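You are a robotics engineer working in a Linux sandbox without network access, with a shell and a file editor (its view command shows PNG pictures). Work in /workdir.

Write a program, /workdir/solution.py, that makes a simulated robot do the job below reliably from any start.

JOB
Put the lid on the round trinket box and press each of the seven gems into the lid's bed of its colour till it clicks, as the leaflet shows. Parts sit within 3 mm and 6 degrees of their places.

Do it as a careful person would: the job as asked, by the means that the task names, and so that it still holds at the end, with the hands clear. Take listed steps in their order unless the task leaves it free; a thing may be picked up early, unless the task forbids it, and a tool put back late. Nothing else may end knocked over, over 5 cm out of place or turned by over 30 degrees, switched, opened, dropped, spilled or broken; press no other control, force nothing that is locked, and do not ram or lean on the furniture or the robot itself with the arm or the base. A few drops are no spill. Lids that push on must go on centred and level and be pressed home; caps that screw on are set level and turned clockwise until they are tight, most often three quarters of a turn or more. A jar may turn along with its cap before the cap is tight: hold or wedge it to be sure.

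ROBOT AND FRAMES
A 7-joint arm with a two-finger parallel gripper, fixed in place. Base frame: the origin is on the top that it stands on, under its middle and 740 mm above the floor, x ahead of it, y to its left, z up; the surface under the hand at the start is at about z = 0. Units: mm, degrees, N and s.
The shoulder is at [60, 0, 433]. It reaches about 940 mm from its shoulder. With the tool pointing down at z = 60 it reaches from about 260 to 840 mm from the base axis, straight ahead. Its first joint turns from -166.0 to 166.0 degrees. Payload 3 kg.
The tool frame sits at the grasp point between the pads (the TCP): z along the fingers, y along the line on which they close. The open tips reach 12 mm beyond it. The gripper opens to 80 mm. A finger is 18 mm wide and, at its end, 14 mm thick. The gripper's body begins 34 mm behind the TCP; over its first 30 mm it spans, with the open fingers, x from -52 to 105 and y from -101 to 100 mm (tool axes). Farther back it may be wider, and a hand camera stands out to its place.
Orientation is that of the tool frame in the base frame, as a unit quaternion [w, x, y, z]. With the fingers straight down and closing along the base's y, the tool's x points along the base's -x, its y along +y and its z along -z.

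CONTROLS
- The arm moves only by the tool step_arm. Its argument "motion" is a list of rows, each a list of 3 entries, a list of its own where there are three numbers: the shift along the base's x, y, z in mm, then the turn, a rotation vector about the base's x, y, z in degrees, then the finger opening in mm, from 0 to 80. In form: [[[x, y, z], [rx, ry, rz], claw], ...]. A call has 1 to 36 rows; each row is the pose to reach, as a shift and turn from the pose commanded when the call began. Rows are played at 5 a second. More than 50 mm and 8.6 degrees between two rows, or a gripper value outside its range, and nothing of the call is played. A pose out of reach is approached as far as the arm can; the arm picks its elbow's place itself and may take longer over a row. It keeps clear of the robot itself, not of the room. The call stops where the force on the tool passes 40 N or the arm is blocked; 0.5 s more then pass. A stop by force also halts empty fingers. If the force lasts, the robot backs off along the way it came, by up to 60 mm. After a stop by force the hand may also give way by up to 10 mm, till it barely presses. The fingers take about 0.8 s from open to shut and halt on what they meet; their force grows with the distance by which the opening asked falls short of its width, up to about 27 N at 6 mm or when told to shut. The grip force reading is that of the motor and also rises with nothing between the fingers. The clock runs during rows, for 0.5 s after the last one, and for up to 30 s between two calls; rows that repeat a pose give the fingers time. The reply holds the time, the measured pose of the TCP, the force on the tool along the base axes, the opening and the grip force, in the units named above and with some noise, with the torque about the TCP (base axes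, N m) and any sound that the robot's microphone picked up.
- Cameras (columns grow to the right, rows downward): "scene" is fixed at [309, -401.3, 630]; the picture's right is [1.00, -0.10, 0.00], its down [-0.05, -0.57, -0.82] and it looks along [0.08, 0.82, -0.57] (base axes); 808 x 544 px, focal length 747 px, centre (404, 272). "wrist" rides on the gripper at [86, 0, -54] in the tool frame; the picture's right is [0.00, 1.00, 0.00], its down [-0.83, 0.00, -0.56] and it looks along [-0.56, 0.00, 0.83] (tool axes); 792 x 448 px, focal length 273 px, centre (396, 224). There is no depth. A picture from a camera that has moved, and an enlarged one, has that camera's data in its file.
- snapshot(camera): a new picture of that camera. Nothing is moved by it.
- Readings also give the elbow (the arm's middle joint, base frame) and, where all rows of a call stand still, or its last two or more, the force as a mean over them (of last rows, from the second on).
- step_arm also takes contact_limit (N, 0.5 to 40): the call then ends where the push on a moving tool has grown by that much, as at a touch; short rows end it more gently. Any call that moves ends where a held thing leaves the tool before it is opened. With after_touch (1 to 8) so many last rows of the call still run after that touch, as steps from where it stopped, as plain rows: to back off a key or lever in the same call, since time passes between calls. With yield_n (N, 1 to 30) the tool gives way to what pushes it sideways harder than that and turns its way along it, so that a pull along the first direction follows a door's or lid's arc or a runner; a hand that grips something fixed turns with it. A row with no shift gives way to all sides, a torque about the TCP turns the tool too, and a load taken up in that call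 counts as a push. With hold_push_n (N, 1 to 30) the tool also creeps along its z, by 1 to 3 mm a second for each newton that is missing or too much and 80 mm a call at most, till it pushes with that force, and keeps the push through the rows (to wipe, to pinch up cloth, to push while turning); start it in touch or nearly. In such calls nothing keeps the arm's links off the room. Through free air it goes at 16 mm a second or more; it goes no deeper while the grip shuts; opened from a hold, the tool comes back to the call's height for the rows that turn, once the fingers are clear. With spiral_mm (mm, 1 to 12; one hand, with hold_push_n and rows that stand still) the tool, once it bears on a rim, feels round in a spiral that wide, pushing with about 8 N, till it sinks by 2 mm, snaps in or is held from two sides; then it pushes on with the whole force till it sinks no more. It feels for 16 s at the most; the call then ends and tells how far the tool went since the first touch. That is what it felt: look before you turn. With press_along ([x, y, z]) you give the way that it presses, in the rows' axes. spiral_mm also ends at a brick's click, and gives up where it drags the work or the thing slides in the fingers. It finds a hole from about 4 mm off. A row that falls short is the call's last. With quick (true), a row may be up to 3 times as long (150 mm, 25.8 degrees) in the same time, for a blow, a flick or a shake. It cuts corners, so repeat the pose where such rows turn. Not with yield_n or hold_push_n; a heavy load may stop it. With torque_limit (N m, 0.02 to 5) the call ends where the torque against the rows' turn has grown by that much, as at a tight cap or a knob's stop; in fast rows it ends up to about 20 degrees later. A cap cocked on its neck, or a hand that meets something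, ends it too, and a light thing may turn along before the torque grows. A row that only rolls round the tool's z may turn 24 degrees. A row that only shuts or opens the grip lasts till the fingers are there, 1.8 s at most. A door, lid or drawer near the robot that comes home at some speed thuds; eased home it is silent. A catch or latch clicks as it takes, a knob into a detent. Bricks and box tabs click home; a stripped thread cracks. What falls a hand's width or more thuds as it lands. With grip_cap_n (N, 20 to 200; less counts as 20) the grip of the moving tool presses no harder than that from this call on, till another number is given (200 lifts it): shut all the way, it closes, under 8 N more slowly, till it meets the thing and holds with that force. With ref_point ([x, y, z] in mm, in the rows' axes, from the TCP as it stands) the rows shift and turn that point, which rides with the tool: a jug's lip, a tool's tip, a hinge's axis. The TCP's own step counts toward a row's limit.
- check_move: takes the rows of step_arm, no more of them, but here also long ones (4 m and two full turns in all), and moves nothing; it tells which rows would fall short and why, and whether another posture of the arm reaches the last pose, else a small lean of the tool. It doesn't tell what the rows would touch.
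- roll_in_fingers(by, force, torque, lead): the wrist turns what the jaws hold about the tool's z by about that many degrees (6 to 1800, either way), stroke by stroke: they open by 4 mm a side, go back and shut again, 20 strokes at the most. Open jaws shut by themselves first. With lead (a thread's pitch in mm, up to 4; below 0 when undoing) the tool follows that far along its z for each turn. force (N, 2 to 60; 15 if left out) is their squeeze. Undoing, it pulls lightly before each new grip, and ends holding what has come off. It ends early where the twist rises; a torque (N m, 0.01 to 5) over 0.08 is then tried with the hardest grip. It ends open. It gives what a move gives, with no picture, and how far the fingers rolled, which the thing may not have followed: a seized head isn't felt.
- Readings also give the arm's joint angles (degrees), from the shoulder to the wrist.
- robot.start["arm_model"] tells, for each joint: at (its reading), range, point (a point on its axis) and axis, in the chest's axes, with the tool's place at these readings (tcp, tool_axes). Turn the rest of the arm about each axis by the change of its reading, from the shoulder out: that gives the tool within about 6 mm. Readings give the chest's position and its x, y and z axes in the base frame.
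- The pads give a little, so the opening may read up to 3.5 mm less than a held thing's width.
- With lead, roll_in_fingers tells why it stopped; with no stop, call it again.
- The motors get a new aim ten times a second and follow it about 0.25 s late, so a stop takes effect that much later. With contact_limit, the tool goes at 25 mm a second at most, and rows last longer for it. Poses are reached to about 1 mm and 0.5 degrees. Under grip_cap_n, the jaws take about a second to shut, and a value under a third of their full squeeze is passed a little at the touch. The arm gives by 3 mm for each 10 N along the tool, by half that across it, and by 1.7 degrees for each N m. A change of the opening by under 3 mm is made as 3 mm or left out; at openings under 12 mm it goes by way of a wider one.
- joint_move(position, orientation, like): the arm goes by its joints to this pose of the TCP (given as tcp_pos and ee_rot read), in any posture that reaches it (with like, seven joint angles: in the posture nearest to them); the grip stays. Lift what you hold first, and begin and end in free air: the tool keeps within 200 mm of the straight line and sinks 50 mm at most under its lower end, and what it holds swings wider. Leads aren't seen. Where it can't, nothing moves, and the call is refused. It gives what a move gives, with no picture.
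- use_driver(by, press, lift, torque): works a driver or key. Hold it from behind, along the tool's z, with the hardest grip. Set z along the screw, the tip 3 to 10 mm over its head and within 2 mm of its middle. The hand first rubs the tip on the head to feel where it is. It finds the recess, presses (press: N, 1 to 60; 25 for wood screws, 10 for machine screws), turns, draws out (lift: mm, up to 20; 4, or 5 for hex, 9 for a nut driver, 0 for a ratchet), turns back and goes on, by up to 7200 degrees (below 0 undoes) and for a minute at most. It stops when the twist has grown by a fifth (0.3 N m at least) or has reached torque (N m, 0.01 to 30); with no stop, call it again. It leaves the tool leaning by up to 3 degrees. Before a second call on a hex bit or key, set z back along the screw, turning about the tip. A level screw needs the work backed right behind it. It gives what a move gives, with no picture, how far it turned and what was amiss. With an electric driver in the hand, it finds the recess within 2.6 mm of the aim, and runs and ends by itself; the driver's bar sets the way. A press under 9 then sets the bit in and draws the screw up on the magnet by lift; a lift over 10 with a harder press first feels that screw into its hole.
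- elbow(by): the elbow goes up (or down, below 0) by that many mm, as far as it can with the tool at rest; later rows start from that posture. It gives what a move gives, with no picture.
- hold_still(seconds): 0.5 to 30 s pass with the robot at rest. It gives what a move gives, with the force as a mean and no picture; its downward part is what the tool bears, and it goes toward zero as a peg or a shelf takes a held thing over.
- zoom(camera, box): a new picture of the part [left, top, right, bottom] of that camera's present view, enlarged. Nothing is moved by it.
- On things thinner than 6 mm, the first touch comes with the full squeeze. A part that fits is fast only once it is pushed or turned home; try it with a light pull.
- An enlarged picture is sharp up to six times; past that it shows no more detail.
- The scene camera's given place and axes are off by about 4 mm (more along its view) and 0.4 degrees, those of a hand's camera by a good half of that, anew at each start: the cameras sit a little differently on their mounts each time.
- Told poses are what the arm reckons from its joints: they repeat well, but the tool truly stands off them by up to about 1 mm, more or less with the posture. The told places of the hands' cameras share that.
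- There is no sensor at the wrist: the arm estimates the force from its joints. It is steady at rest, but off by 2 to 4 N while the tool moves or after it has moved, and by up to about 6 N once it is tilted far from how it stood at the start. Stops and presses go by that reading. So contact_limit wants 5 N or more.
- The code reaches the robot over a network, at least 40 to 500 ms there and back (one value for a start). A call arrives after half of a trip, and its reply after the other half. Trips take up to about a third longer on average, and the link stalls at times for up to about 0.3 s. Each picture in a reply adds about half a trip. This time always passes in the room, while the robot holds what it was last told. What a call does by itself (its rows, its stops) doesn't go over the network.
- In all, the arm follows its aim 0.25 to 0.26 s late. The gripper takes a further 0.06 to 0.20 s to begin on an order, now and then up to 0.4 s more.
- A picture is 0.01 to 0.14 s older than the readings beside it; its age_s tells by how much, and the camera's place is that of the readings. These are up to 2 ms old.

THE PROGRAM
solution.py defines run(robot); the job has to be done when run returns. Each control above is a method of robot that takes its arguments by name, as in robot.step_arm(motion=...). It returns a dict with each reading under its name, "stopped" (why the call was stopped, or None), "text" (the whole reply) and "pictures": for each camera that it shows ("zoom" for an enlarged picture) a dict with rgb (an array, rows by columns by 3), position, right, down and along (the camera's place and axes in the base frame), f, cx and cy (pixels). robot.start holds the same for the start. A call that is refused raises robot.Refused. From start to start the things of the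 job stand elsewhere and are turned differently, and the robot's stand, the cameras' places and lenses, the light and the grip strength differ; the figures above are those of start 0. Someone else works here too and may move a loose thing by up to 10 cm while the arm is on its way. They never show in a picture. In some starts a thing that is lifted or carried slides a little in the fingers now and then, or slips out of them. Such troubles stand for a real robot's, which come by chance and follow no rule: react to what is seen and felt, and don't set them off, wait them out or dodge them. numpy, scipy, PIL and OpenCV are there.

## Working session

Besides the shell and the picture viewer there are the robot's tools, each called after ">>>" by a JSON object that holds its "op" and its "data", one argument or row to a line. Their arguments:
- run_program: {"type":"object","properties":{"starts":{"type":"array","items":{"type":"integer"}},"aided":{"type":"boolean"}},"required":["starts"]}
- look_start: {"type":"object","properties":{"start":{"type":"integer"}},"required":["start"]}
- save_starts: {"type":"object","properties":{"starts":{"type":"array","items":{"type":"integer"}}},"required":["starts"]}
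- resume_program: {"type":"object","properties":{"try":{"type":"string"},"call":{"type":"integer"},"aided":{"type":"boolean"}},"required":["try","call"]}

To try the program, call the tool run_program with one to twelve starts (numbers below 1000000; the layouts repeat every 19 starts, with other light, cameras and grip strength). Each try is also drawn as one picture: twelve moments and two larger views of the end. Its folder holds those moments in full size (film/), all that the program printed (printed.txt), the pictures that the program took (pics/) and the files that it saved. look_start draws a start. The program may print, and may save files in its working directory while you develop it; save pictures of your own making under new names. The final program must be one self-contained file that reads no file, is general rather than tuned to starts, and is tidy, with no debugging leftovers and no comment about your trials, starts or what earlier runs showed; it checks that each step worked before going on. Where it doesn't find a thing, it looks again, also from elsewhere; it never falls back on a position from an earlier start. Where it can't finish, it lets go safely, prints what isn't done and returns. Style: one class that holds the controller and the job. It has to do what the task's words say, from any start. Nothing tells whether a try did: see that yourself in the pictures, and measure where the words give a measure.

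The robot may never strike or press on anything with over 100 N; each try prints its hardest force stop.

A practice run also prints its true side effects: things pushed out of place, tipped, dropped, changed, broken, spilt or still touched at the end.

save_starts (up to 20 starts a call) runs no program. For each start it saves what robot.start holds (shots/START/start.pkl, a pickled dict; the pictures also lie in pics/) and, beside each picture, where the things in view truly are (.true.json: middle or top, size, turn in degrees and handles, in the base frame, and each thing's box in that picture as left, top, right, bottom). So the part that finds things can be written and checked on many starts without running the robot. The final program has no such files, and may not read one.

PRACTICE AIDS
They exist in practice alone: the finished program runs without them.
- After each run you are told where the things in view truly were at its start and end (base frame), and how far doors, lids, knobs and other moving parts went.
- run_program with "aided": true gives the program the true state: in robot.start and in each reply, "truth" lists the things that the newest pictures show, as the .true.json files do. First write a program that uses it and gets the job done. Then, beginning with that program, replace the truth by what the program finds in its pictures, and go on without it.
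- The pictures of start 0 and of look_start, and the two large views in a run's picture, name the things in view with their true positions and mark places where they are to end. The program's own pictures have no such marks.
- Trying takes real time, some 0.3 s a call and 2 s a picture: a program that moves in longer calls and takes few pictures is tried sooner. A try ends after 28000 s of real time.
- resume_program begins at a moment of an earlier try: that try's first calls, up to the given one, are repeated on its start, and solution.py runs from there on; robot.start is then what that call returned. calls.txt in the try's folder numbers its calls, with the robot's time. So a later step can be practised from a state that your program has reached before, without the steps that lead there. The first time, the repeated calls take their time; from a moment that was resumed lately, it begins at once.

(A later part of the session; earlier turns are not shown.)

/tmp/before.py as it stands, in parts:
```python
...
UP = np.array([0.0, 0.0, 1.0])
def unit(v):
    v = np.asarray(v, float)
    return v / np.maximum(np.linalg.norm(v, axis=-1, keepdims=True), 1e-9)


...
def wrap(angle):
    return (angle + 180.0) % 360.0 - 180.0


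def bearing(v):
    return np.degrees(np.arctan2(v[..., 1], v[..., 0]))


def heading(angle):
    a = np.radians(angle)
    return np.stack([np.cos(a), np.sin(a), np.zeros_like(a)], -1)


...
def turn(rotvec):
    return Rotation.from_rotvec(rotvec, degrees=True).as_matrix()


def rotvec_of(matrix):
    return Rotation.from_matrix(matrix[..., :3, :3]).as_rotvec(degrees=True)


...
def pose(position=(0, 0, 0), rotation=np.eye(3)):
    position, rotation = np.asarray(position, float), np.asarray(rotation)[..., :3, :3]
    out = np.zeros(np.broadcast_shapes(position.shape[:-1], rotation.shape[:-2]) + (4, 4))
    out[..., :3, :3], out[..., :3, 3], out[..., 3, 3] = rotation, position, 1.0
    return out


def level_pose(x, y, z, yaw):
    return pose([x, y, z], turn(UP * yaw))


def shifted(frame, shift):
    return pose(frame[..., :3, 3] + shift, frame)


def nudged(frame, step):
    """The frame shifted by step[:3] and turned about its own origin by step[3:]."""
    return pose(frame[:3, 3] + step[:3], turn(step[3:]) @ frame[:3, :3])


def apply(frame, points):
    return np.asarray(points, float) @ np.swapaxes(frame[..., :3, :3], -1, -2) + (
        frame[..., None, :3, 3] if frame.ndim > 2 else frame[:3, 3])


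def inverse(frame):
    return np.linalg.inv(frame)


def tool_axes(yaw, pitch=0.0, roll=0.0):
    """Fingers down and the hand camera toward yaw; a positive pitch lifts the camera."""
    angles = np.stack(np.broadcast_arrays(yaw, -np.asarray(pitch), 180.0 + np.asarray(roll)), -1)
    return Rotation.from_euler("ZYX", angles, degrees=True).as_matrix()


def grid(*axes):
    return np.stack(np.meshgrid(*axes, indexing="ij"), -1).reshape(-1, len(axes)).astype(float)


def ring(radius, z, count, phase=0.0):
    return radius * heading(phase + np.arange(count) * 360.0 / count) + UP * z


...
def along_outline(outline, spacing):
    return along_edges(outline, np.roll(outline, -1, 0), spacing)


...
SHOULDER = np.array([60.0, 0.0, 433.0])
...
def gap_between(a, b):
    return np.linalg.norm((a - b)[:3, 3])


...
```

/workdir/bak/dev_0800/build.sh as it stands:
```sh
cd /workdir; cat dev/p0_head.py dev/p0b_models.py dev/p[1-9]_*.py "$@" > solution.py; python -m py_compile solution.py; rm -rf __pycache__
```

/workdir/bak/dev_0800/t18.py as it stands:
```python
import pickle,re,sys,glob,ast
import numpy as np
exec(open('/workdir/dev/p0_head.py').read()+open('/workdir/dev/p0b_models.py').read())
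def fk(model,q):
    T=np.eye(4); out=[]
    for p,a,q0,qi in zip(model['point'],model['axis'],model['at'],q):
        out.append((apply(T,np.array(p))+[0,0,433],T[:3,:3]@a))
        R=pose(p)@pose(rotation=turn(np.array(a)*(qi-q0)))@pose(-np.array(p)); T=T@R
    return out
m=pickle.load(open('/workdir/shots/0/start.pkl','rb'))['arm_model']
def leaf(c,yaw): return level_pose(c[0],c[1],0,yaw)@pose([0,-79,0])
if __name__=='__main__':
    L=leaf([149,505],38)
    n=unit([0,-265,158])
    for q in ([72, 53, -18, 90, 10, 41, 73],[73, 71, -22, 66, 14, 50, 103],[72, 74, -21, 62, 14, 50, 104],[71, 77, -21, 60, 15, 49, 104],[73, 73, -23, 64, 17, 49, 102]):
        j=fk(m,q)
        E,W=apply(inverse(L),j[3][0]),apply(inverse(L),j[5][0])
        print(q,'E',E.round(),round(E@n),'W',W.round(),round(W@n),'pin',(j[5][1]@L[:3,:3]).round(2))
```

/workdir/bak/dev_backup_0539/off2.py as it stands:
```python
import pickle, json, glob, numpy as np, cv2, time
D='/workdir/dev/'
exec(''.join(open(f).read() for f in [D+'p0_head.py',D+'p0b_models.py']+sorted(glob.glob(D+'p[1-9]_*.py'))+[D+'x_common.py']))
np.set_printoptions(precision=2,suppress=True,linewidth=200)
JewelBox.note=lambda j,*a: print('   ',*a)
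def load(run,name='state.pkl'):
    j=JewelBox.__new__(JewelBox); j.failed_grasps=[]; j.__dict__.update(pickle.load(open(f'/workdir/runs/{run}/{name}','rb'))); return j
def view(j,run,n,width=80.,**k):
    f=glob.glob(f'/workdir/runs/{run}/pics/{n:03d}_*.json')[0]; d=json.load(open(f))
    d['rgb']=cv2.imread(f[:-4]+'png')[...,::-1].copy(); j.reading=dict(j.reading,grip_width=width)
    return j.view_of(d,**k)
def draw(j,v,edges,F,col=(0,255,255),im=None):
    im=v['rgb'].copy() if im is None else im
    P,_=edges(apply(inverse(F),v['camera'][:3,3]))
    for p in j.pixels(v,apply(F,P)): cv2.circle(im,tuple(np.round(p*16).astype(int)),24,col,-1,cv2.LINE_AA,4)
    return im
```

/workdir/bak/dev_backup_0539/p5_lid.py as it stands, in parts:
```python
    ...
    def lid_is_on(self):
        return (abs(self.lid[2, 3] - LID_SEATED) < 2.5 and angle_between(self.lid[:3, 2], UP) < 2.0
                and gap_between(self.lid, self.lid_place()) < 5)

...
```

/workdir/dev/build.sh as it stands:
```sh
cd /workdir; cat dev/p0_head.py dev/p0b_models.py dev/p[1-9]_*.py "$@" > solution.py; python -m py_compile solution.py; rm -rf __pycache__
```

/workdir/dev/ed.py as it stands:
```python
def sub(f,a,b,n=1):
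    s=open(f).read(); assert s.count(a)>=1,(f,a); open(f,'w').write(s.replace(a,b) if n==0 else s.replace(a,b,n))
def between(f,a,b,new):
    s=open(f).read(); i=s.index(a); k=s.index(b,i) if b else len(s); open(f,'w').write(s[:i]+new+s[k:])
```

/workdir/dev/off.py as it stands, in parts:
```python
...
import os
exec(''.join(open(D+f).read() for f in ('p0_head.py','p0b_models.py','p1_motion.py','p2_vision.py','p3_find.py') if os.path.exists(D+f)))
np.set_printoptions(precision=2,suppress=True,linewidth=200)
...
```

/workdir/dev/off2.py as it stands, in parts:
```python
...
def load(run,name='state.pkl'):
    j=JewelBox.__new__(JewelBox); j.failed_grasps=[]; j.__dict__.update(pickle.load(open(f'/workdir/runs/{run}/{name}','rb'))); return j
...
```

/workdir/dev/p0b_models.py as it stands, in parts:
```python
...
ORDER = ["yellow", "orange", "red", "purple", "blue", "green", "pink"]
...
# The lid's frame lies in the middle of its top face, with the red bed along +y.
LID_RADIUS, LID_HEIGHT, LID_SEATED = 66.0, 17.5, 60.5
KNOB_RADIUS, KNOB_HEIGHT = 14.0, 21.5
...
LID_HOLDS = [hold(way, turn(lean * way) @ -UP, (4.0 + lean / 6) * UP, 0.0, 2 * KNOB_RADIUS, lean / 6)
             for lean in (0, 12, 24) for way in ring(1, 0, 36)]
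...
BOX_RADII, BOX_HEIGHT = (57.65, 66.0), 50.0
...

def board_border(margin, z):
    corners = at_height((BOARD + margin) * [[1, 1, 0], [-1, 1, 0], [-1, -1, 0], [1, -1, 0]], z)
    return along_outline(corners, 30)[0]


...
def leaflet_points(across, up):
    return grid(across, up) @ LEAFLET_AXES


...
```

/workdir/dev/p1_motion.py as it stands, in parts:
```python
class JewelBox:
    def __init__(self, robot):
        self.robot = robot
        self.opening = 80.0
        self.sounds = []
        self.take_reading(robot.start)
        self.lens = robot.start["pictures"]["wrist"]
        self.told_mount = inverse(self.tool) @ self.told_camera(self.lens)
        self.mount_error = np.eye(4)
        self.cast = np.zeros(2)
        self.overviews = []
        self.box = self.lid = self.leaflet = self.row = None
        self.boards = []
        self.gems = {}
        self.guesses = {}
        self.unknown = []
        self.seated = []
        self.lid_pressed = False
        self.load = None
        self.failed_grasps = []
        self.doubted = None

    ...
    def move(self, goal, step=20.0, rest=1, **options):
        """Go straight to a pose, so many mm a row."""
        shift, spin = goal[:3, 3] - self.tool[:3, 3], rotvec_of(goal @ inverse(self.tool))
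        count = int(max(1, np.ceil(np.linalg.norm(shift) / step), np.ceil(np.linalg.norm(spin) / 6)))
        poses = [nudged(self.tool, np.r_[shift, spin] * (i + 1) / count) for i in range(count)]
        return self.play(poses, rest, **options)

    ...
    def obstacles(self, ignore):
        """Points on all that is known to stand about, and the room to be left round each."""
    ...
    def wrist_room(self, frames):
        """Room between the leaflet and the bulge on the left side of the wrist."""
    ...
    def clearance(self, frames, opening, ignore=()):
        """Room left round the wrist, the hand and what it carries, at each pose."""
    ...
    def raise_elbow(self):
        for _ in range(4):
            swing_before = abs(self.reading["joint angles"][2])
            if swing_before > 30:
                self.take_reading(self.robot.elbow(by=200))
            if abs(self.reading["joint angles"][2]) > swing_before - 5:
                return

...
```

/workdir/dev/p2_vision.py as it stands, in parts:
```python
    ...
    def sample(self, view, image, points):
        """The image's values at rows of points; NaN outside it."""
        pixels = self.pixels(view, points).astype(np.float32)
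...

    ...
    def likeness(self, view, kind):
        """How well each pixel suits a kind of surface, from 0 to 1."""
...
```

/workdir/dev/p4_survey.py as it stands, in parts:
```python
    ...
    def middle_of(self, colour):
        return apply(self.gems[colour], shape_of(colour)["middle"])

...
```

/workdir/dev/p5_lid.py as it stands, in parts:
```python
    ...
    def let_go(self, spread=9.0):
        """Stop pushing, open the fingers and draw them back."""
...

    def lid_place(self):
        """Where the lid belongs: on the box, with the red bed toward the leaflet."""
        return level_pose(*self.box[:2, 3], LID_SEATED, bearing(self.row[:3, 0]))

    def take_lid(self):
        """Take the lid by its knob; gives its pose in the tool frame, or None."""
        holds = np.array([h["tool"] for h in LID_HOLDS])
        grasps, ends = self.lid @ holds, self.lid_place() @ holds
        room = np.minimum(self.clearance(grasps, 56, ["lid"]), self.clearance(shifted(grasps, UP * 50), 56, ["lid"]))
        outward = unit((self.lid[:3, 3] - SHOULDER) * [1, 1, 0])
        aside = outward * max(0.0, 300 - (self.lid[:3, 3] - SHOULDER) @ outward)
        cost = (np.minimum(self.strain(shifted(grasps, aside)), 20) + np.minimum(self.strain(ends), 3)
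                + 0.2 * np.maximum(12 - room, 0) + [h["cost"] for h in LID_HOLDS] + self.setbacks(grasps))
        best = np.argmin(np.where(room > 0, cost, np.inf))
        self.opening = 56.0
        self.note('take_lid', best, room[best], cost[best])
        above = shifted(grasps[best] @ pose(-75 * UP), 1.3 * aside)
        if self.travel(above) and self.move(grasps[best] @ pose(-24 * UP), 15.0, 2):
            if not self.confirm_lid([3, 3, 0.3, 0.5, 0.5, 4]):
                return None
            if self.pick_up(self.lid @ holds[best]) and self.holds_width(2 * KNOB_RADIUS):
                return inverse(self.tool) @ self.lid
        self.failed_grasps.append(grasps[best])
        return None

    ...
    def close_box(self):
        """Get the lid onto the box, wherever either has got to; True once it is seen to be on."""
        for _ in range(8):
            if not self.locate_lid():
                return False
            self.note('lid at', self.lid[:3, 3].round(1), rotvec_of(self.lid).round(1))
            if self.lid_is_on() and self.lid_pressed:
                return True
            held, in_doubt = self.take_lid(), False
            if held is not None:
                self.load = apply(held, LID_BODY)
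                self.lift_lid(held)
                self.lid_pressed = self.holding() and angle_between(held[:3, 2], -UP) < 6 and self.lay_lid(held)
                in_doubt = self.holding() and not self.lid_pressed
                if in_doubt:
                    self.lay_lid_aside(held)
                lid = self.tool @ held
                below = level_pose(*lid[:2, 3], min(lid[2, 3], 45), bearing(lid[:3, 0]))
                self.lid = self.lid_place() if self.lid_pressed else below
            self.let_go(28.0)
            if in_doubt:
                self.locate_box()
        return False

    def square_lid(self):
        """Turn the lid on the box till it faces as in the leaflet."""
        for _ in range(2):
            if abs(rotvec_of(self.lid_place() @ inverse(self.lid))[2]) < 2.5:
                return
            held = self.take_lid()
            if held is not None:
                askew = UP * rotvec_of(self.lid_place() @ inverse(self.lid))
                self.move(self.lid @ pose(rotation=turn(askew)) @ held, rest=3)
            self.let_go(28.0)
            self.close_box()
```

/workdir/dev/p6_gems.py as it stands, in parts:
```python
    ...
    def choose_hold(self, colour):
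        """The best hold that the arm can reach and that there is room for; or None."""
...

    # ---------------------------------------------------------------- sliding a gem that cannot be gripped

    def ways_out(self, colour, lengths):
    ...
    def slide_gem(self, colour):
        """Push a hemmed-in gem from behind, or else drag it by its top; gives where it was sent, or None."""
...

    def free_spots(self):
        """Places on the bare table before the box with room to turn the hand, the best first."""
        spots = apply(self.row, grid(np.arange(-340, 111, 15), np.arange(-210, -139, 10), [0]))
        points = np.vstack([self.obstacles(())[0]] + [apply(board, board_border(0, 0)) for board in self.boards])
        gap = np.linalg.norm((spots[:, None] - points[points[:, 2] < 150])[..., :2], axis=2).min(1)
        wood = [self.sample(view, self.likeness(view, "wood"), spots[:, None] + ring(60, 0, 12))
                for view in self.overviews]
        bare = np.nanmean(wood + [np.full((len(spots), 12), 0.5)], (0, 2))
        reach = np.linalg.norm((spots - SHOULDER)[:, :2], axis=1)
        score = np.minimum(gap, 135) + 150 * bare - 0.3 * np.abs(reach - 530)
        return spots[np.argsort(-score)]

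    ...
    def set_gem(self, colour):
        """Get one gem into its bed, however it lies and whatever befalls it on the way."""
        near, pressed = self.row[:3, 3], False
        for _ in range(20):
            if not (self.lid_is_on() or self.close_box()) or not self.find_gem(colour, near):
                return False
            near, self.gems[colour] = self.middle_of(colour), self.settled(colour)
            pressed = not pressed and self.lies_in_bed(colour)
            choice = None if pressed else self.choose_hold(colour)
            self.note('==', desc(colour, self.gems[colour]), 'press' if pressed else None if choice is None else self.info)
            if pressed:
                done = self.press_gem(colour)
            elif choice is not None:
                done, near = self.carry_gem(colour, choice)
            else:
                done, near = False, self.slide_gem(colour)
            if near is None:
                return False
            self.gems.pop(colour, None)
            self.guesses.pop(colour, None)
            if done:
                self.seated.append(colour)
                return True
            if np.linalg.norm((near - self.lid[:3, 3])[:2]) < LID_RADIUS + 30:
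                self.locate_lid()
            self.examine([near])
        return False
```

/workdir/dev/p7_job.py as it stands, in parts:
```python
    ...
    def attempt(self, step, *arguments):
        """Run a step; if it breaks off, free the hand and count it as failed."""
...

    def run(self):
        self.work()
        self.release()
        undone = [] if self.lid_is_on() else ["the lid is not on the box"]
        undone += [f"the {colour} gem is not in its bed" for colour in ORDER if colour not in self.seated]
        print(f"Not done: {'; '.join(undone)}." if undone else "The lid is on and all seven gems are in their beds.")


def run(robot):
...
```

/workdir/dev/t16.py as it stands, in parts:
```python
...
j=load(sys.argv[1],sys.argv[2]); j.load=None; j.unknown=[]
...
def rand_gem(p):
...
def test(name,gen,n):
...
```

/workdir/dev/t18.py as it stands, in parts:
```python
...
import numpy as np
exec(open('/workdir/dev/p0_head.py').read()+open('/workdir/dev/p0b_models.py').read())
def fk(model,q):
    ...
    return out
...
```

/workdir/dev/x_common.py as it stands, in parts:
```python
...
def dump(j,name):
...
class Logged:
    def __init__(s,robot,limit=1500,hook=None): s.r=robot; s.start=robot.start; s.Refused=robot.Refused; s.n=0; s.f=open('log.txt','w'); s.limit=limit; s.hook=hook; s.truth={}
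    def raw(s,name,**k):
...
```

```bash
cd /workdir; cat > dev/t22.py <<'E'
src=open('/workdir/dev/t16.py').read().split("def test(")
exec(src[0])
j.gems={}; j.failed_grasps=[]
B=apply(inverse(j.leaflet),j.box[:3,3]); print(sys.argv[1],'box in leaflet frame',B.round(), 'arm dir vs leaflet',round(wrap(bearing(j.box[:3,3]-SHOULDER)-bearing(j.leaflet[:3,0]))))
t=time.time()
for y in np.arange(-15,B[1]-1,-20):
    row=''
    for x in B[0]+np.arange(-150,151,30):
        p=apply(j.leaflet,[x,y,0])
        if np.linalg.norm((p-j.box[:3,3])[:2])<78: row+='  . '; continue
        G,k=rand_gem(p); j.gems[col]=G
        BULGE_RADIUS=80; a=j.choose_hold(col) is not None
        BULGE_RADIUS=-500; b=a or j.choose_hold(col) is not None
        row+='  H ' if a else '  w ' if b else '  - '
    print('%4d'%y,row,flush=True)
print(time.time()-t)
E
(OMP_NUM_THREADS=1 python dev/t22.py 032_start114 state_pink.pkl green > /tmp/o1.txt 2>&1 &); OMP_NUM_THREADS=1 python dev/t22.py 032_start118 state_pink.pkl green > /tmp/o2.txt 2>&1; sleep 20; cat /tmp/o1.txt /tmp/o2.txt
```

```text
032_start114 box in leaflet frame [  74. -157.    0.] arm dir vs leaflet 11
 -15   H   H   H   H   -   -   -   H   H   H   H 
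 -35   H   H   H   -   -   -   -   -   H   H   H 
 -55   H   H   H   -   -   -   -   -   H   H   H 
 -75   H   H   H   H   -   -   -   H   H   H   H 
 -95   H   H   H   H   .   .   .   -   H   H   H 
-115   H   H   H   .   .   .   .   .   H   H   H 
-135   H   H   H   .   .   .   .   .   H   H   H 
-155   H   H   -   .   .   .   .   .   H   H   H 
78.83163070678711
032_start118 box in leaflet frame [ -85. -146.    0.] arm dir vs leaflet 3
 -15   H   H   H   H   -   -   -   -   H   H   H 
 -35   H   H   H   -   -   -   -   -   H   H   H 
 -55   H   H   -   -   -   -   -   -   -   H   H 
 -75   H   H   H   -   .   .   .   -   H   H   H 
 -95   H   H   H   -   .   .   .   -   H   H   H 
-115   H   H   H   .   .   .   .   .   H   H   H 
-135   H   H   H   .   .   .   .   .   H   H   H 
82.14908504486084
```

```bash
cd /workdir; python - <<'E'
exec(open('/workdir/dev/off2.py').read())
j=load('029_start0','state_pink.pkl')
exec(open('/workdir/dev/t18.py').read().split("if __name__")[0].split("\n",3)[3])
print(j.leaflet[:3,3],bearing(j.leaflet[:3,0]))
P=apply(j.leaflet,leaflet_points(np.linspace(-210,210,43),np.linspace(0,310,32)))
for q,p,pol in (([72, 53, -18, 90, 10, 41, 73],[455.1, 556.6, 110.5],[55, 683, -120, -6, -6]),([73, 71, -22, 66, 14, 50, 103],[461.8, 615.8, 56.5],[57, 735, -150, -7, -7]),([72, 74, -21, 62, 14, 50, 104],[464.4, 614.2, 36.4],[57, 735, -150, -8, -7]),([71, 77, -21, 60, 15, 49, 104],[466.7, 611.6, 17.4],[56, 734, -150, -7, -7])):
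    W,pin=fk(m,q)[5]
    T=pose(p,turn([pol[3],pol[4],0])@tool_axes(pol[0]+pol[2]+225.0))
    print(np.linalg.norm(P-(W+80*pin),axis=1).min().round(), j.wrist_room(T[None])+80)
E
```

```text
[207.5  426.37   0.  ] 37.99080692074868
124.0 [134.3]
63.0 [69.34]
53.0 [59.16]
49.0 [53.85]
```

```bash
cd /workdir; cat > /tmp/e.py <<'E'
import sys; sys.path.insert(0,'/workdir/dev')
from ed import *
p1,p5,p6,p7=['/workdir/dev/'+n for n in('p1_motion.py','p5_lid.py','p6_gems.py','p7_job.py')]
sub(p1,"        self.box = self.lid = self.leaflet = self.row = None\n","        self.box = self.lid = self.leaflet = self.row = self.box_home = None\n")
sub(p5,'''    def lid_place(self):
        """Where the lid belongs: on the box, with the red bed toward the leaflet."""
        return level_pose(*self.box[:2, 3], LID_SEATED, bearing(self.row[:3, 0]))

    def take_lid(self):
        """Take the lid by its knob; gives its pose in the tool frame, or None."""
        holds = np.array([h["tool"] for h in LID_HOLDS])
        grasps, ends = self.lid @ holds, self.lid_place() @ holds
        room = np.minimum(self.clearance(grasps, 56, ["lid"]), self.clearance(shifted(grasps, UP * 50), 56, ["lid"]))
''','''    def lid_place(self):
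        """Where the lid belongs: on the box, with the red bed toward the leaflet."""
        return level_pose(*self.box[:2, 3], LID_SEATED, bearing(self.row[:3, 0]))

    def take_lid(self, place):
        """Take the lid by its knob, to bring it to the place; gives its pose in the tool frame, or None."""
        holds = np.array([h["tool"] for h in LID_HOLDS])
        grasps, ends = self.lid @ holds, place @ holds
        opening = 40.0 if self.lid_is_on() else 56.0
        room = np.min([self.clearance(part, opening, ["lid"])
                       for part in (grasps, shifted(grasps, UP * 50), shifted(ends, UP * 15))], 0)
''')
sub(p5,"        self.opening = 56.0\n","        self.opening = opening\n")
sub(p5,"held, in_doubt = self.take_lid(), False","held, in_doubt = self.take_lid(self.lid_place()), False")
between(p5,"    def square_lid(self):",None,'''    def draw_box(self, spot):
        """Draw the closed box by its knob to a spot, with the lid facing as in the leaflet; True once it is there."""
        for tries_left in (3, 2, 1, 0):
            shift = (spot - self.box[:3, 3]) * [1, 1, 0]
            askew = UP * rotvec_of(self.lid_place() @ inverse(self.lid))
            self.note('draw_box', shift.round(1), askew.round(1))
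            if np.linalg.norm(shift) < 5 and np.linalg.norm(askew) < 2.5:
                return True
            held = self.take_lid(nudged(self.lid, np.r_[shift, askew])) if tries_left else None
            if held is not None:
                goal = nudged(self.lid, np.r_[shift, askew]) @ inverse(held)
                self.move(shifted(goal, LID_PLAY * unit(shift)), 4.0, contact_limit=15)
                self.note('drawn', (self.tool - goal)[:3, 3].round(1))
                self.move(shifted(self.tool, -LID_PLAY * unit(shift)), rest=3)
                self.lid = self.tool @ held
                self.box = pose(self.lid[:3, 3] * [1, 1, 0])
            self.let_go(12.0)
            if not self.close_box():
                break
        return False

    def restore_box(self):
        """Square the lid, and bring the box back if it was drawn aside."""
        if self.draw_box((self.box if self.box_home is None else self.box_home)[:3, 3]):
            self.box_home = None
''')
sub('/workdir/dev/p0b_models.py',"LID_RADIUS, LID_HEIGHT, LID_SEATED = 66.0, 17.5, 60.5","LID_RADIUS, LID_HEIGHT, LID_SEATED, LID_PLAY = 66.0, 17.5, 60.5, 1.0")
sub(p6,'''    # ---------------------------------------------------------------- sliding a gem that cannot be gripped
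''','''    # ---------------------------------------------------------------- freeing a gem that cannot be gripped

    def box_shifts(self, colour):
        """Level shifts that take the box away from a gem and have a free way, the shortest first."""
        q = grid([35, 60, 90, 120], [0, 25, -25, 50, -50])
        shifts = heading(bearing(self.box[:3, 3] - self.middle_of(colour)) + q[:, 1]) * q[:, :1]
        points = np.vstack([self.obstacles(["box", "lid"] + self.seated)[0]]
                           + [apply(board, board_border(0, 0, 5)) for board in self.boards])
        paths = self.box[:3, 3] + shifts[:, None] * np.linspace(0, 1, 7)[:, None]
        gaps = np.linalg.norm((paths[:, :, None] - points[points[:, 2] < 80])[..., :2], axis=-1)
        free = np.all(gaps >= np.minimum(gaps[:, :1] - 0.5, LID_RADIUS + 8), (1, 2))
        return shifts[free & (self.bareness(paths[:, -1]) > 0.4)]

    def make_room(self, colour):
        """Draw the box aside if that frees a gem which lies beside it; True if that was tried."""
        box, lid, middle = self.box, self.lid, self.middle_of(colour)
        if middle[2] > BOX_HEIGHT or np.linalg.norm((middle - box[:3, 3])[:2]) > 190:
            return False
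        for shift in self.box_shifts(colour):
            self.box, self.lid = (shifted(frame, shift - 8 * unit(shift)) for frame in (box, lid))
            choice = self.choose_hold(colour)
            self.box, self.lid = box, lid
            self.note('make_room', shift.round(), choice is not None and self.info)
            if choice is not None:
                self.box_home = box if self.box_home is None else self.box_home
                self.draw_box(box[:3, 3] + shift)
                return gap_between(self.box, box) > 10
        return False
''')
sub('/workdir/dev/p0b_models.py','''def board_border(margin, z):''','''def board_border(margin, z, spacing=30):''')
sub('/workdir/dev/p0b_models.py','''    return along_outline(corners, 30)[0]''','''    return along_outline(corners, spacing)[0]''')
sub(p6,'''        wood = [self.sample(view, self.likeness(view, "wood"), spots[:, None] + ring(60, 0, 12))
                for view in self.overviews]
        bare = np.nanmean(wood + [np.full((len(spots), 12), 0.5)], (0, 2))
''','')
sub(p6,"150 * bare -","150 * self.bareness(spots) -")
sub(p6,'''    def free_spots(self):''','''    def bareness(self, spots):
        """How much of the table round each spot showed as bare wood from high up, from 0 to 1."""
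        wood = [self.sample(view, self.likeness(view, "wood"), spots[:, None] + ring(60, 0, 12))
                for view in self.overviews]
        return np.nanmean(wood + [np.full((len(spots), 12), 0.5)], (0, 2))

    def free_spots(self):''')
sub(p6,'''            else:
                done, near = False, self.slide_gem(colour)
''','''            elif self.make_room(colour):
                done = False
            else:
                done, near = False, self.slide_gem(colour)
''')
between(p7,"        for _ in range(4):\n            if not self.attempt(self.close_box)","    def run(self)",'''        for rounds_left in (4, 3, 2, 1, 0):
            if not self.attempt(self.close_box):
                continue
            self.attempt(self.restore_box)
            if self.seated:
                self.attempt(self.check_gems)
            left = [colour for colour in ORDER if colour not in self.seated]
            if not left or not rounds_left:
                return
            for colour in left:
                self.dump(f'state_{colour}.pkl')
                self.attempt(self.set_gem, colour)

''')
sub(p7,'''        undone += [f"the {colour}''','''        undone += [] if self.box_home is None else ["the box is not back in its place"]
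        undone += [f"the {colour}''')
E
python /tmp/e.py; sed -n '/def lay_lid(/,/def lay_lid_aside/p' dev/p5_lid.py | head -5; grep -n "held" dev/p5_lid.py | head -30
```

```text
    def lay_lid(self, held):
        """Carry the lid over the box, measure both, lower it and press it home; False if that was not possible."""
        over = shifted(self.lid_place(), UP * 22) @ inverse(held)
        self.play(self.arc(self.tool, over @ pose([-35, 0, 0]), 20.0), 2)
        if not self.holding():
75:    def lift_lid(self, held):
77:        lid = self.tool @ held
83:    def lay_lid(self, held):
85:        over = shifted(self.lid_place(), UP * 22) @ inverse(held)
92:        self.lid, self.load = self.tool @ held, None
108:    def lay_lid_aside(self, held):
110:        self.lid, self.load = None, apply(held, LID_BODY)
111:        self.lift_lid(held)
113:            ends = pose(spot + UP * LID_HEIGHT, turn(np.outer(np.arange(0, 360, 10), UP))) @ inverse(held)
118:            self.feel(shifted(self.tool, -UP * ((self.tool @ held)[2, 3] - LID_HEIGHT + 4)), 4.0)
128:            held, in_doubt = self.take_lid(self.lid_place()), False
129:            if held is not None:
130:                self.load = apply(held, LID_BODY)
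131:                self.lift_lid(held)
132:                self.lid_pressed = self.holding() and angle_between(held[:3, 2], -UP) < 6 and self.lay_lid(held)
135:                    self.lay_lid_aside(held)
136:                lid = self.tool @ held
152:            held = self.take_lid(nudged(self.lid, np.r_[shift, askew])) if tries_left else None
153:            if held is not None:
154:                goal = nudged(self.lid, np.r_[shift, askew]) @ inverse(held)
158:                self.lid = self.tool @ held
```

```bash
cd /workdir; cat > /tmp/e.py <<'E'
import sys; sys.path.insert(0,'/workdir/dev')
from ed import *
p1,p5,p6,p7=['/workdir/dev/'+n for n in('p1_motion.py','p5_lid.py','p6_gems.py','p7_job.py')]
between(p5,"    def draw_box(self, spot):","    def restore_box",'''    def drag_lid(self, shift, spin):
        """Take the knob of the closed box, shift and turn it on the level, and let go."""
        held = self.take_lid(nudged(self.lid, np.r_[shift, spin]))
        if held is not None:
            play = LID_PLAY * shift / max(np.linalg.norm(shift), 5)
            self.move(nudged(self.lid, np.r_[shift + play, spin]) @ inverse(held), 4.0, contact_limit=15)
            self.note('drawn', (self.tool @ held - self.lid)[:3, 3].round(1))
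            self.move(shifted(self.tool, -play), rest=3)
            self.lid = self.tool @ held
            self.box = pose(self.lid[:3, 3] * [1, 1, 0])
        self.let_go(12.0)

    def draw_box(self, spot):
        """Bring the closed box to a spot, with the lid facing as in the leaflet; True once it is seen there."""
        for tries_left in (3, 2, 1, 0):
            shift, spin = spot - self.box[:3, 3], UP * rotvec_of(self.lid_place() @ inverse(self.lid))
            self.note('draw_box', shift.round(1), spin.round(1))
            if np.linalg.norm(shift) < 5 and np.linalg.norm(spin) < 2.5:
                return True
            if tries_left:
                self.drag_lid(shift, spin)
            if not (tries_left and self.close_box()):
                return False

''')
sub(p5,"""        best = np.argmin(np.where(room > 0, cost, np.inf))
""","""        best = np.argmin(cost + np.where(room > 0, 0, 50 - 10 * room))
""")
sub(p6,"""    def bareness(self, spots):""","""    def bareness(self, spots, radius):""")
sub(p6,"spots[:, None] + ring(60, 0, 12))","spots[:, None] + ring(radius, 0, 12))")
sub(p6,"self.bareness(spots) -","self.bareness(spots, 60) -")
sub(p6,"self.bareness(paths[:, -1]) > 0.4","self.bareness(paths[:, -1] + 55 * unit(shifts), 15) > 0.4")
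E
python /tmp/e.py; cat > dev/t23.py <<'E'
src=open('/workdir/dev/t16.py').read().split("def test(")
exec(src[0])
JewelBox.note=lambda *a:None
j.gems={}; j.failed_grasps=[]; j.box_home=None
got=[]
JewelBox.draw_box=lambda s,spot: got.append(spot-s.box[:3,3])
B=apply(inverse(j.leaflet),j.box[:3,3]); print(sys.argv[1],'box in leaflet frame',B.round(),'box-board',apply(inverse(j.row),j.box[:3,3]).round())
t=time.time()
for y in np.r_[-9,np.arange(-25,B[1]-90,-25)]:
    row=''
    for x in B[0]+np.arange(-90,91,30):
        p=apply(j.leaflet,[x,y,0]); r=np.linalg.norm((p-j.box[:3,3])[:2])
        if r<60 or (y<-110 and r>100): row+='   .    '; continue
        G,k=rand_gem(p); S=apply(G,sh['skin'])-j.box[:3,3]
        G=shifted(G,unit(p-j.box[:3,3])*max(0,66.3-np.hypot(S[:,0],S[:,1]).min()))
        S=apply(inverse(j.leaflet)@G,sh['skin']); G=shifted(G,j.leaflet[:3,1]*min(0,(S[:,2]*158/265-S[:,1]).min()))
        j.gems[col]=G
        if j.choose_hold(col) is not None: row+='   H    '; continue
        got.clear(); j.make_room(col)
        row+=' %3.0f/%-3.0f'%(np.linalg.norm(got[0]),wrap(bearing(got[0])-bearing(-j.leaflet[:3,1]))) if got else '   -%s   '%k[0]
    print('%4d'%y,row,flush=True)
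print(time.time()-t)
E
(OMP_NUM_THREADS=1 python dev/t23.py 032_start114 state_pink.pkl green > /tmp/o1.txt 2>&1 &); OMP_NUM_THREADS=1 timeout 550 python dev/t23.py 032_start118 state_pink.pkl green > /tmp/o2.txt 2>&1; sleep 20; cat /tmp/o1.txt /tmp/o2.txt
```

```text
032_start114 box in leaflet frame [  74. -157.    0.] box-board [-190.  -11.    0.]
  -9    H       H      60/11   60/0    60/-12   H       H    
 -25    H      35/24   35/13   60/0    35/-13   H       H    
 -50    H      35/29   35/16   60/0    35/-16  35/-29   H    
 -75    H       H      35/20   35/0    35/-20   H       H    
-100    H       H       H       .       H       H       H    
-125    H       H       .       .       .       H       H    
-150    H       H       .       .       .       H       H    
-175   35/101   H       .       .       .       H       H    
-200    H       H       .       .       .       H       H    
-225    .       H      35/156   H       H       H       .    
86.8615186214447
032_start118 box in leaflet frame [ -85. -146.    0.] box-board [-208.   28.    0.]
  -9    H      35/24   60/13   60/0    60/-12  35/-24   H    
 -25    H      35/26   35/14   60/25   60/-14  35/-26   H    
 -50   35/43   35/32   60/17   60/0    60/-17  35/-32  35/-43
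 -75    H      35/40    H       H      35/-23  35/-40   H    
-100    H      35/53    .       .       .       H       H    
-125    H       H       .       .       .       H       H    
-150   35/93    H       .       .       .       H       H    
-175    H       H       .       .       .       H       H    
-200    .       H       H       .       H       H       .    
-225    .       H       H       H       H       H       .    
113.10568404197693
```

```bash
cd /workdir; sed -i 's/limit=1500/limit=2200/' dev/x_common.py; sh dev/build.sh dev/x_common.py; cat dev/x_cfg.py dev/x_drop.py
```

```text
DROPS=dict(lid=2,gem=6,lid_zone=(20,125),gem_zone=(0,75),p_lid=1,p_gem=0.6,limit=1700)
# practice only: drops what is carried, to exercise the recoveries
def run(robot):
    rng=np.random.default_rng(int(abs(robot.start['pictures']['scene']['rgb'].astype(int).sum()))%100000)
    left=dict(lid=DROPS['lid'],gem=DROPS['gem'])
    def hook(s,k):
        rows=k['motion']
        if not j.holding() or len(k)>1 or len(rows)<4 or rows[-1][2]!=0: return None
        kind='lid' if j.reading['grip_width']>25.5 and not j.lid_is_on() else 'gem'
        if left[kind]<=0: return None
        P=j.tool[:3,3]+np.array([r[0] for r in rows]); d=np.linalg.norm((P-j.box[:3,3])[:,:2],axis=1)
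        lo,hi=DROPS[kind+'_zone']
        ok=np.nonzero((d>=lo)&(d<hi)&(P[:,2]>72))[0]
        if not len(ok) or rng.random()>DROPS['p_'+kind]: return None
        i=int(rng.choice(ok)); left[kind]-=1
        s.raw('step_arm',motion=rows[:i+1]+[rows[i]])
        w=j.reading['grip_width']+8
        s.raw('step_arm',motion=[[[0,0,0],[0,0,0],w]]*3)
        j.take_reading(s.raw('step_arm',motion=[[[0,0,8],[0,0,0],w],[[0,0,16],[0,0,0],w]]))
        r=s.raw('step_arm',motion=[[[0,0,0],[0,0,0],0]]*3)
        j.note('#### DROPPED',kind,P[i].round(),'d',round(d[i])); j.dump(f'drop_{s.n}.pkl')
        return dict(r,stopped='the held thing left the tool')
    j=JewelBox(Logged(robot,DROPS.get('limit',2500),hook)); guarded(j.run)
```

>>> {"op": "run_program", "data": {
  "starts": [114,0],
  "aided": true
}}

```text
start 114: the program ran to its end; ended at 759 s after 378 calls; force stops 0; side effects: none; picture: runs/033_start114/film.png
truly, at the start (base frame, mm): round trinket box middle [364.0, 350.0, 25.0], turned 45.0 degrees; trinket box lid middle [208.0, 197.0, 26.0], turned 50.0 degrees; red teardrop gem middle [375.0, 476.0, 9.0], turned 2.0 degrees; orange teardrop gem middle [554.0, 481.0, 14.0], turned 164.0 degrees; yellow teardrop gem middle [527.0, 528.0, 14.0], turned 165.0 degrees; green teardrop gem middle [440.0, 456.0, 14.0], turned 138.0 degrees; blue teardrop gem middle [543.0, 419.0, 14.0], turned -180.0 degrees; purple teardrop gem middle [386.0, 528.0, 8.0], turned 45.0 degrees; round pink gem middle [468.0, 612.0, 9.0], turned 42.0 degrees; jewelled box leaflet middle [149.0, 505.0, 133.0], turned 38.0 degrees; lid board middle [208.0, 197.0, 3.0], turned 50.0 degrees; gem board middle [491.0, 491.0, 3.0], turned 45.0 degrees
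truly, at the end (base frame, mm): round trinket box middle [365.0, 348.0, 25.0], turned 45.0 degrees; trinket box lid middle [365.0, 349.0, 63.0], turned 45.0 degrees; red teardrop gem middle [336.0, 379.0, 64.0], turned 44.0 degrees; orange teardrop gem middle [376.0, 392.0, 64.0], turned 43.0 degrees; yellow teardrop gem middle [408.0, 359.0, 64.0], turned 44.0 degrees; green teardrop gem middle [395.0, 319.0, 64.0], turned 44.0 degrees; blue teardrop gem middle [355.0, 307.0, 64.0], turned 45.0 degrees; purple teardrop gem middle [323.0, 339.0, 64.0], turned 44.0 degrees; round pink gem middle [365.0, 349.0, 86.0], turned 81.0 degrees; jewelled box leaflet middle [149.0, 505.0, 133.0], turned 38.0 degrees; gem board middle [492.0, 491.0, 3.0], turned 45.0 degrees; lid board middle [208.0, 197.0, 3.0], turned 50.0 degrees
The lid is on and all seven gems are in their beds.

start 0: the program ran to its end; ended at 858 s after 450 calls; force stops 0; side effects: none; picture: runs/033_start0/film.png
truly, at the start (base frame, mm): round trinket box middle [364.0, 350.0, 25.0], turned 45.0 degrees; trinket box lid middle [208.0, 197.0, 26.0], turned 50.0 degrees; red teardrop gem middle [375.0, 476.0, 9.0], turned 2.0 degrees; orange teardrop gem middle [554.0, 481.0, 14.0], turned 164.0 degrees; yellow teardrop gem middle [527.0, 528.0, 14.0], turned 165.0 degrees; green teardrop gem middle [440.0, 456.0, 14.0], turned 138.0 degrees; blue teardrop gem middle [543.0, 419.0, 14.0], turned -180.0 degrees; purple teardrop gem middle [386.0, 528.0, 8.0], turned 45.0 degrees; round pink gem middle [468.0, 612.0, 9.0], turned 42.0 degrees; gem board middle [491.0, 492.0, 3.0], turned 45.0 degrees
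truly, at the end (base frame, mm): round trinket box middle [363.0, 348.0, 25.0], turned 47.0 degrees; trinket box lid middle [363.0, 349.0, 63.0], turned 45.0 degrees; red teardrop gem middle [333.0, 379.0, 64.0], turned 45.0 degrees; orange teardrop gem middle [373.0, 391.0, 64.0], turned 44.0 degrees; yellow teardrop gem middle [405.0, 359.0, 64.0], turned 45.0 degrees; green teardrop gem middle [393.0, 319.0, 64.0], turned 44.0 degrees; blue teardrop gem middle [353.0, 306.0, 64.0], turned 46.0 degrees; purple teardrop gem middle [320.0, 339.0, 64.0], turned 46.0 degrees; round pink gem middle [363.0, 349.0, 86.0], turned 139.0 degrees; jewelled box leaflet middle [149.0, 505.0, 133.0], turned 38.0 degrees; gem board middle [492.0, 491.0, 3.0], turned 45.0 degrees; lid board middle [208.0, 197.0, 3.0], turned 50.0 degrees
The lid is on and all seven gems are in their beds.
```

```bash
cd /workdir; for r in 033_start114 033_start0; do grep -E "make_room|draw|take_lid|== red|left the|stroke|lid at" runs/$r/notes.txt | cut -c1-170; grep "TRUTH round trinket" runs/$r/log.txt | tr '\n' ';' | sed 's/TRUTH round trinket box//g'; echo; done
```

```text
[40 #19] lid at [208.6 197.7  25.2] [-0.1 -0.7 50.1] | F [0, 1, 0] w 80.0  
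[40 #19] take_lid 81 4.0634611688119815 5.587307766237604 | F [0, 1, 0] w 80.0  
[92 #45] lid at [536.3 240.6  18. ] [-0.   0.1 50.1] | F [0, 0, 1] w 80.0  
[92 #45] take_lid 5 21.988491750415314 0.0 | F [0, 0, 1] w 80.0  
[132 #67] lid at [364.6 350.9  61. ] [-0.2  0.1 44.3] | F [0, 1, 0] w 80.0  
[132 #67] draw_box [0. 0. 0.] [0.  0.  0.4] | F [0, 1, 0] w 80.0  
[317 #160] == red [374.7 477.1   9.4] tilt 19 low 0.5 None | F [2, 1, 1] w 24.6  
[317 #160] make_room [ -3. -35.   0.] cost 271 room 1.4 width 21.2 sink 0.0 slant 7 roll 7 seats False | F [2, 1, 1] w 24.6  
[317 #160] draw_box [ -2.8 -34.9   0. ] [ 0.  -0.   0.5] | F [2, 1, 1] w 24.6  
[317 #160] take_lid 12 3.957064242917376 1.6085871514165249 | F [2, 1, 1] w 24.6  
[330 #166] drawn [ -1.8 -33.7   0.1] | F [2, 5, 1] w 26.9  
[346 #174] lid at [362.9 317.2  60.9] [-0.1  0.3 44.6] | F [0, 1, 2] w 80.0  
[346 #174] draw_box [-1.  -1.1  0. ] [ 0. -0.  0.] | F [0, 1, 2] w 80.0  
[360 #181] == red [374.4 476.9   9.5] tilt 19 low 0.6 cost 269 room 1.2 width 18.9 sink 0.0 slant 7 roll 7 seats False | F [1, 0, 1] w 80.0  
[396 #197] == red [548.9 254.7   7.9] tilt 0 low 0.4 cost 0 room 6.4 width 16.5 sink 0.0 slant 0 roll 0 seats True | F [1, 0, 2] w 80.0  
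[666 #329] lid at [363.9 316.4  61. ] [-0.2 -0.1 45.6] | F [1, 0, 2] w 80.0  
[666 #329] draw_box [ 0.7 34.5  0. ] [ 0.  0. -1.] | F [1, 0, 2] w 80.0  
[666 #329] take_lid 18 3.95599988059616 1.608800023880768 | F [1, 0, 2] w 80.0  
[677 #335] drawn [-0.1 11.3  0.3] | F [-1, 0, 1] w 26.9 stopped in row 5: the force on the tool changed by 
[691 #343] lid at [364.2 328.   61.2] [-0.1 -0.  45.3] | F [1, -2, 1] w 79.6  
[691 #343] draw_box [ 0.4 22.9  0. ] [ 0.   0.  -0.7] | F [1, -2, 1] w 79.6  
[691 #343] take_lid 12 3.9220648676417653 1.615587026471647 | F [1, -2, 1] w 79.6  
[703 #349] drawn [-0.   3.3  0.3] | F [-2, 3, 1] w 26.9 stopped in row 3: the force on the tool changed by 
[719 #357] lid at [364.6 331.5  60.9] [-0.1 -0.  44.9] | F [-1, 2, 2] w 80.0  
[719 #357] draw_box [-0.  19.4  0. ] [ 0.   0.  -0.3] | F [-1, 2, 2] w 80.0  
[719 #357] take_lid 12 3.946294211540696 1.6107411576918609 | F [-1, 2, 2] w 80.0  
[732 #363] drawn [ 0.2 18.1  0.1] | F [-1, -7, 5] w 26.9  
[747 #371] lid at [365.1 349.8  61. ] [-0.1 -0.1 44.6] | F [0, 1, 1] w 80.0  
[747 #371] draw_box [-0.4  1.1  0. ] [0.  0.  0.1] | F [0, 1, 1] w 80.0  
    [364.0, 350.0, 25.0] 45.0 0;    [365.0, 350.0, 25.0] 45.0 0;    [363.0, 318.0, 25.0] 45.0 0;    [363.0, 317.0, 25.0] 45.0 0;    [364.0, 317.0, 25.0] 45.0 0;    [364.0, 328.0, 25.0] 45.0 0;    [365.0, 332.0, 25.0] 45.0 0;    [365.0, 348.0, 25.0] 45.0 0;
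[40 #21] lid at [207.2 196.6  23.7] [ 0.   0.1 50.1] | F [-2, -2, -1] w 80.0  
[40 #21] take_lid 81 3.1808089157349198 5.763838216853016 | F [-2, -2, -1] w 80.0  
[90 #48] lid at [531.9 239.   17.5] [-0.   0.2 50. ] | F [-1, -1, -1] w 80.0  
[90 #48] take_lid 5 21.457167379919277 0.0 | F [-1, -1, -1] w 80.0  
[128 #70] lid at [362.8 349.3  60.6] [-0.1  0.1 44.1] | F [-3, -1, -2] w 79.8  
[128 #70] draw_box [0. 0. 0.] [ 0.  -0.   0.4] | F [-3, -1, -2] w 79.8  
[232 #127] STOP [520. 525. 107.] ['stopped in row 4: the held thing left the tool; the commanded pose is now the measured one'] | F [-1, 0, 0] w 0.0 stopped in row 4: the
[307 #167] == red [374.5 475.7   9.4] tilt 19 low 0.5 None | F [-2, -2, 0] w 24.3  
[307 #167] make_room [ -3. -35.   0.] cost 270 room 1.2 width 19.1 sink 0.0 slant 7 roll 7 seats False | F [-2, -2, 0] w 24.3  
[307 #167] draw_box [ -3.2 -34.9   0. ] [ 0.  -0.   0.3] | F [-2, -2, 0] w 24.3  
[307 #167] take_lid 10 3.965339351109833 1.6069321297780335 | F [-2, -2, 0] w 24.3  
[320 #173] drawn [ -4.7 -33.8   0.1] | F [-4, 5, 0] w 27.6  
[334 #181] lid at [358.5 316.4  60.5] [-0.1  0.2 49.6] | F [-1, -2, 0] w 79.4  
[334 #181] draw_box [ 1.  -1.9  0. ] [ 0.  -0.  -5.1] | F [-1, -2, 0] w 79.4  
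[334 #181] take_lid 8 3.9621775631960574 1.6075644873607886 | F [-1, -2, 0] w 79.4  
[346 #187] drawn [ 0.9 -1.  -0.1] | F [-5, 2, 0] w 27.7  
[360 #195] lid at [359.2 315.5  60.6] [-0.1  0.2 45.3] | F [-2, -3, -1] w 79.8  
[360 #195] draw_box [ 0.4 -1.1  0. ] [ 0.  -0.  -0.8] | F [-2, -3, -1] w 79.8  
[372 #201] == red [374.4 475.7   9.4] tilt 18 low 0.6 cost 268 room 1.2 width 18.9 sink 0.0 slant 7 roll 7 seats False | F [-3, 0, -1] w 79.8  
[406 #217] == red [542.2 252.7   8. ] tilt 0 low 0.5 cost 0 room 6.5 width 16.5 sink 0.0 slant 0 roll 0 seats True | F [-2, 0, 0] w 80.0  
[422 #225] STOP [514. 277. 119.] ['stopped in row 8: the held thing left the tool; the commanded pose is now the measured one'] | F [-2, -2, -1] w 0.0 stopped in row 8: t
[458 #245] == red [463.9 286.5   7.1] tilt 90 low 0.6 cost 190 room 1.8 width 24.8 sink 1.4 slant 20 roll 0 seats False | F [-3, -1, 0] w 79.4  
[493 #262] == red [543.1 245.1   7.9] tilt 0 low 0.4 cost 0 room 6.4 width 16.5 sink 0.0 slant 0 roll 0 seats True | F [-3, -2, -1] w 80.0  
[793 #415] lid at [357.8 315.   60.6] [-0.1  0.1 45.5] | F [-2, -2, 0] w 80.0  
[793 #415] draw_box [ 5.  34.3  0. ] [ 0. -0. -1.] | F [-2, -2, 0] w 80.0  
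[793 #415] take_lid 12 3.953266323991187 1.6093467352017627 | F [-2, -2, 0] w 80.0  
[806 #421] drawn [ 4.2 29.4 -0.4] | F [0, 4, -1] w 27.0 stopped in row 10: the force on the tool changed b 
[821 #429] lid at [361.6 343.6  60.5] [-0.1  0.  44.2] | F [-2, -2, 0] w 80.0  
[821 #429] draw_box [1.2 5.7 0. ] [0.  0.  0.3] | F [-2, -2, 0] w 80.0  
[821 #429] take_lid 12 3.9712897161247867 1.6057420567750427 | F [-2, -2, 0] w 80.0  
[832 #435] drawn [0.8 3.9 0. ] | F [-4, -9, 4] w 27.0  
[848 #443] lid at [361.8 347.9  60.4] [-0.1  0.  44.7] | F [-2, 0, 0] w 80.0  
[848 #443] draw_box [1.  1.4 0. ] [ 0.   0.  -0.2] | F [-2, 0, 0] w 80.0  
    [364.0, 350.0, 25.0] 45.0 0;    [359.0, 318.0, 25.0] 51.0 0;    [360.0, 317.0, 25.0] 50.0 0;    [359.0, 317.0, 25.0] 49.0 0;    [359.0, 316.0, 25.0] 48.0 0;    [363.0, 346.0, 25.0] 47.0 0;    [363.0, 345.0, 25.0] 47.0 0;    [363.0, 348.0, 25.0] 47.0 0;
```

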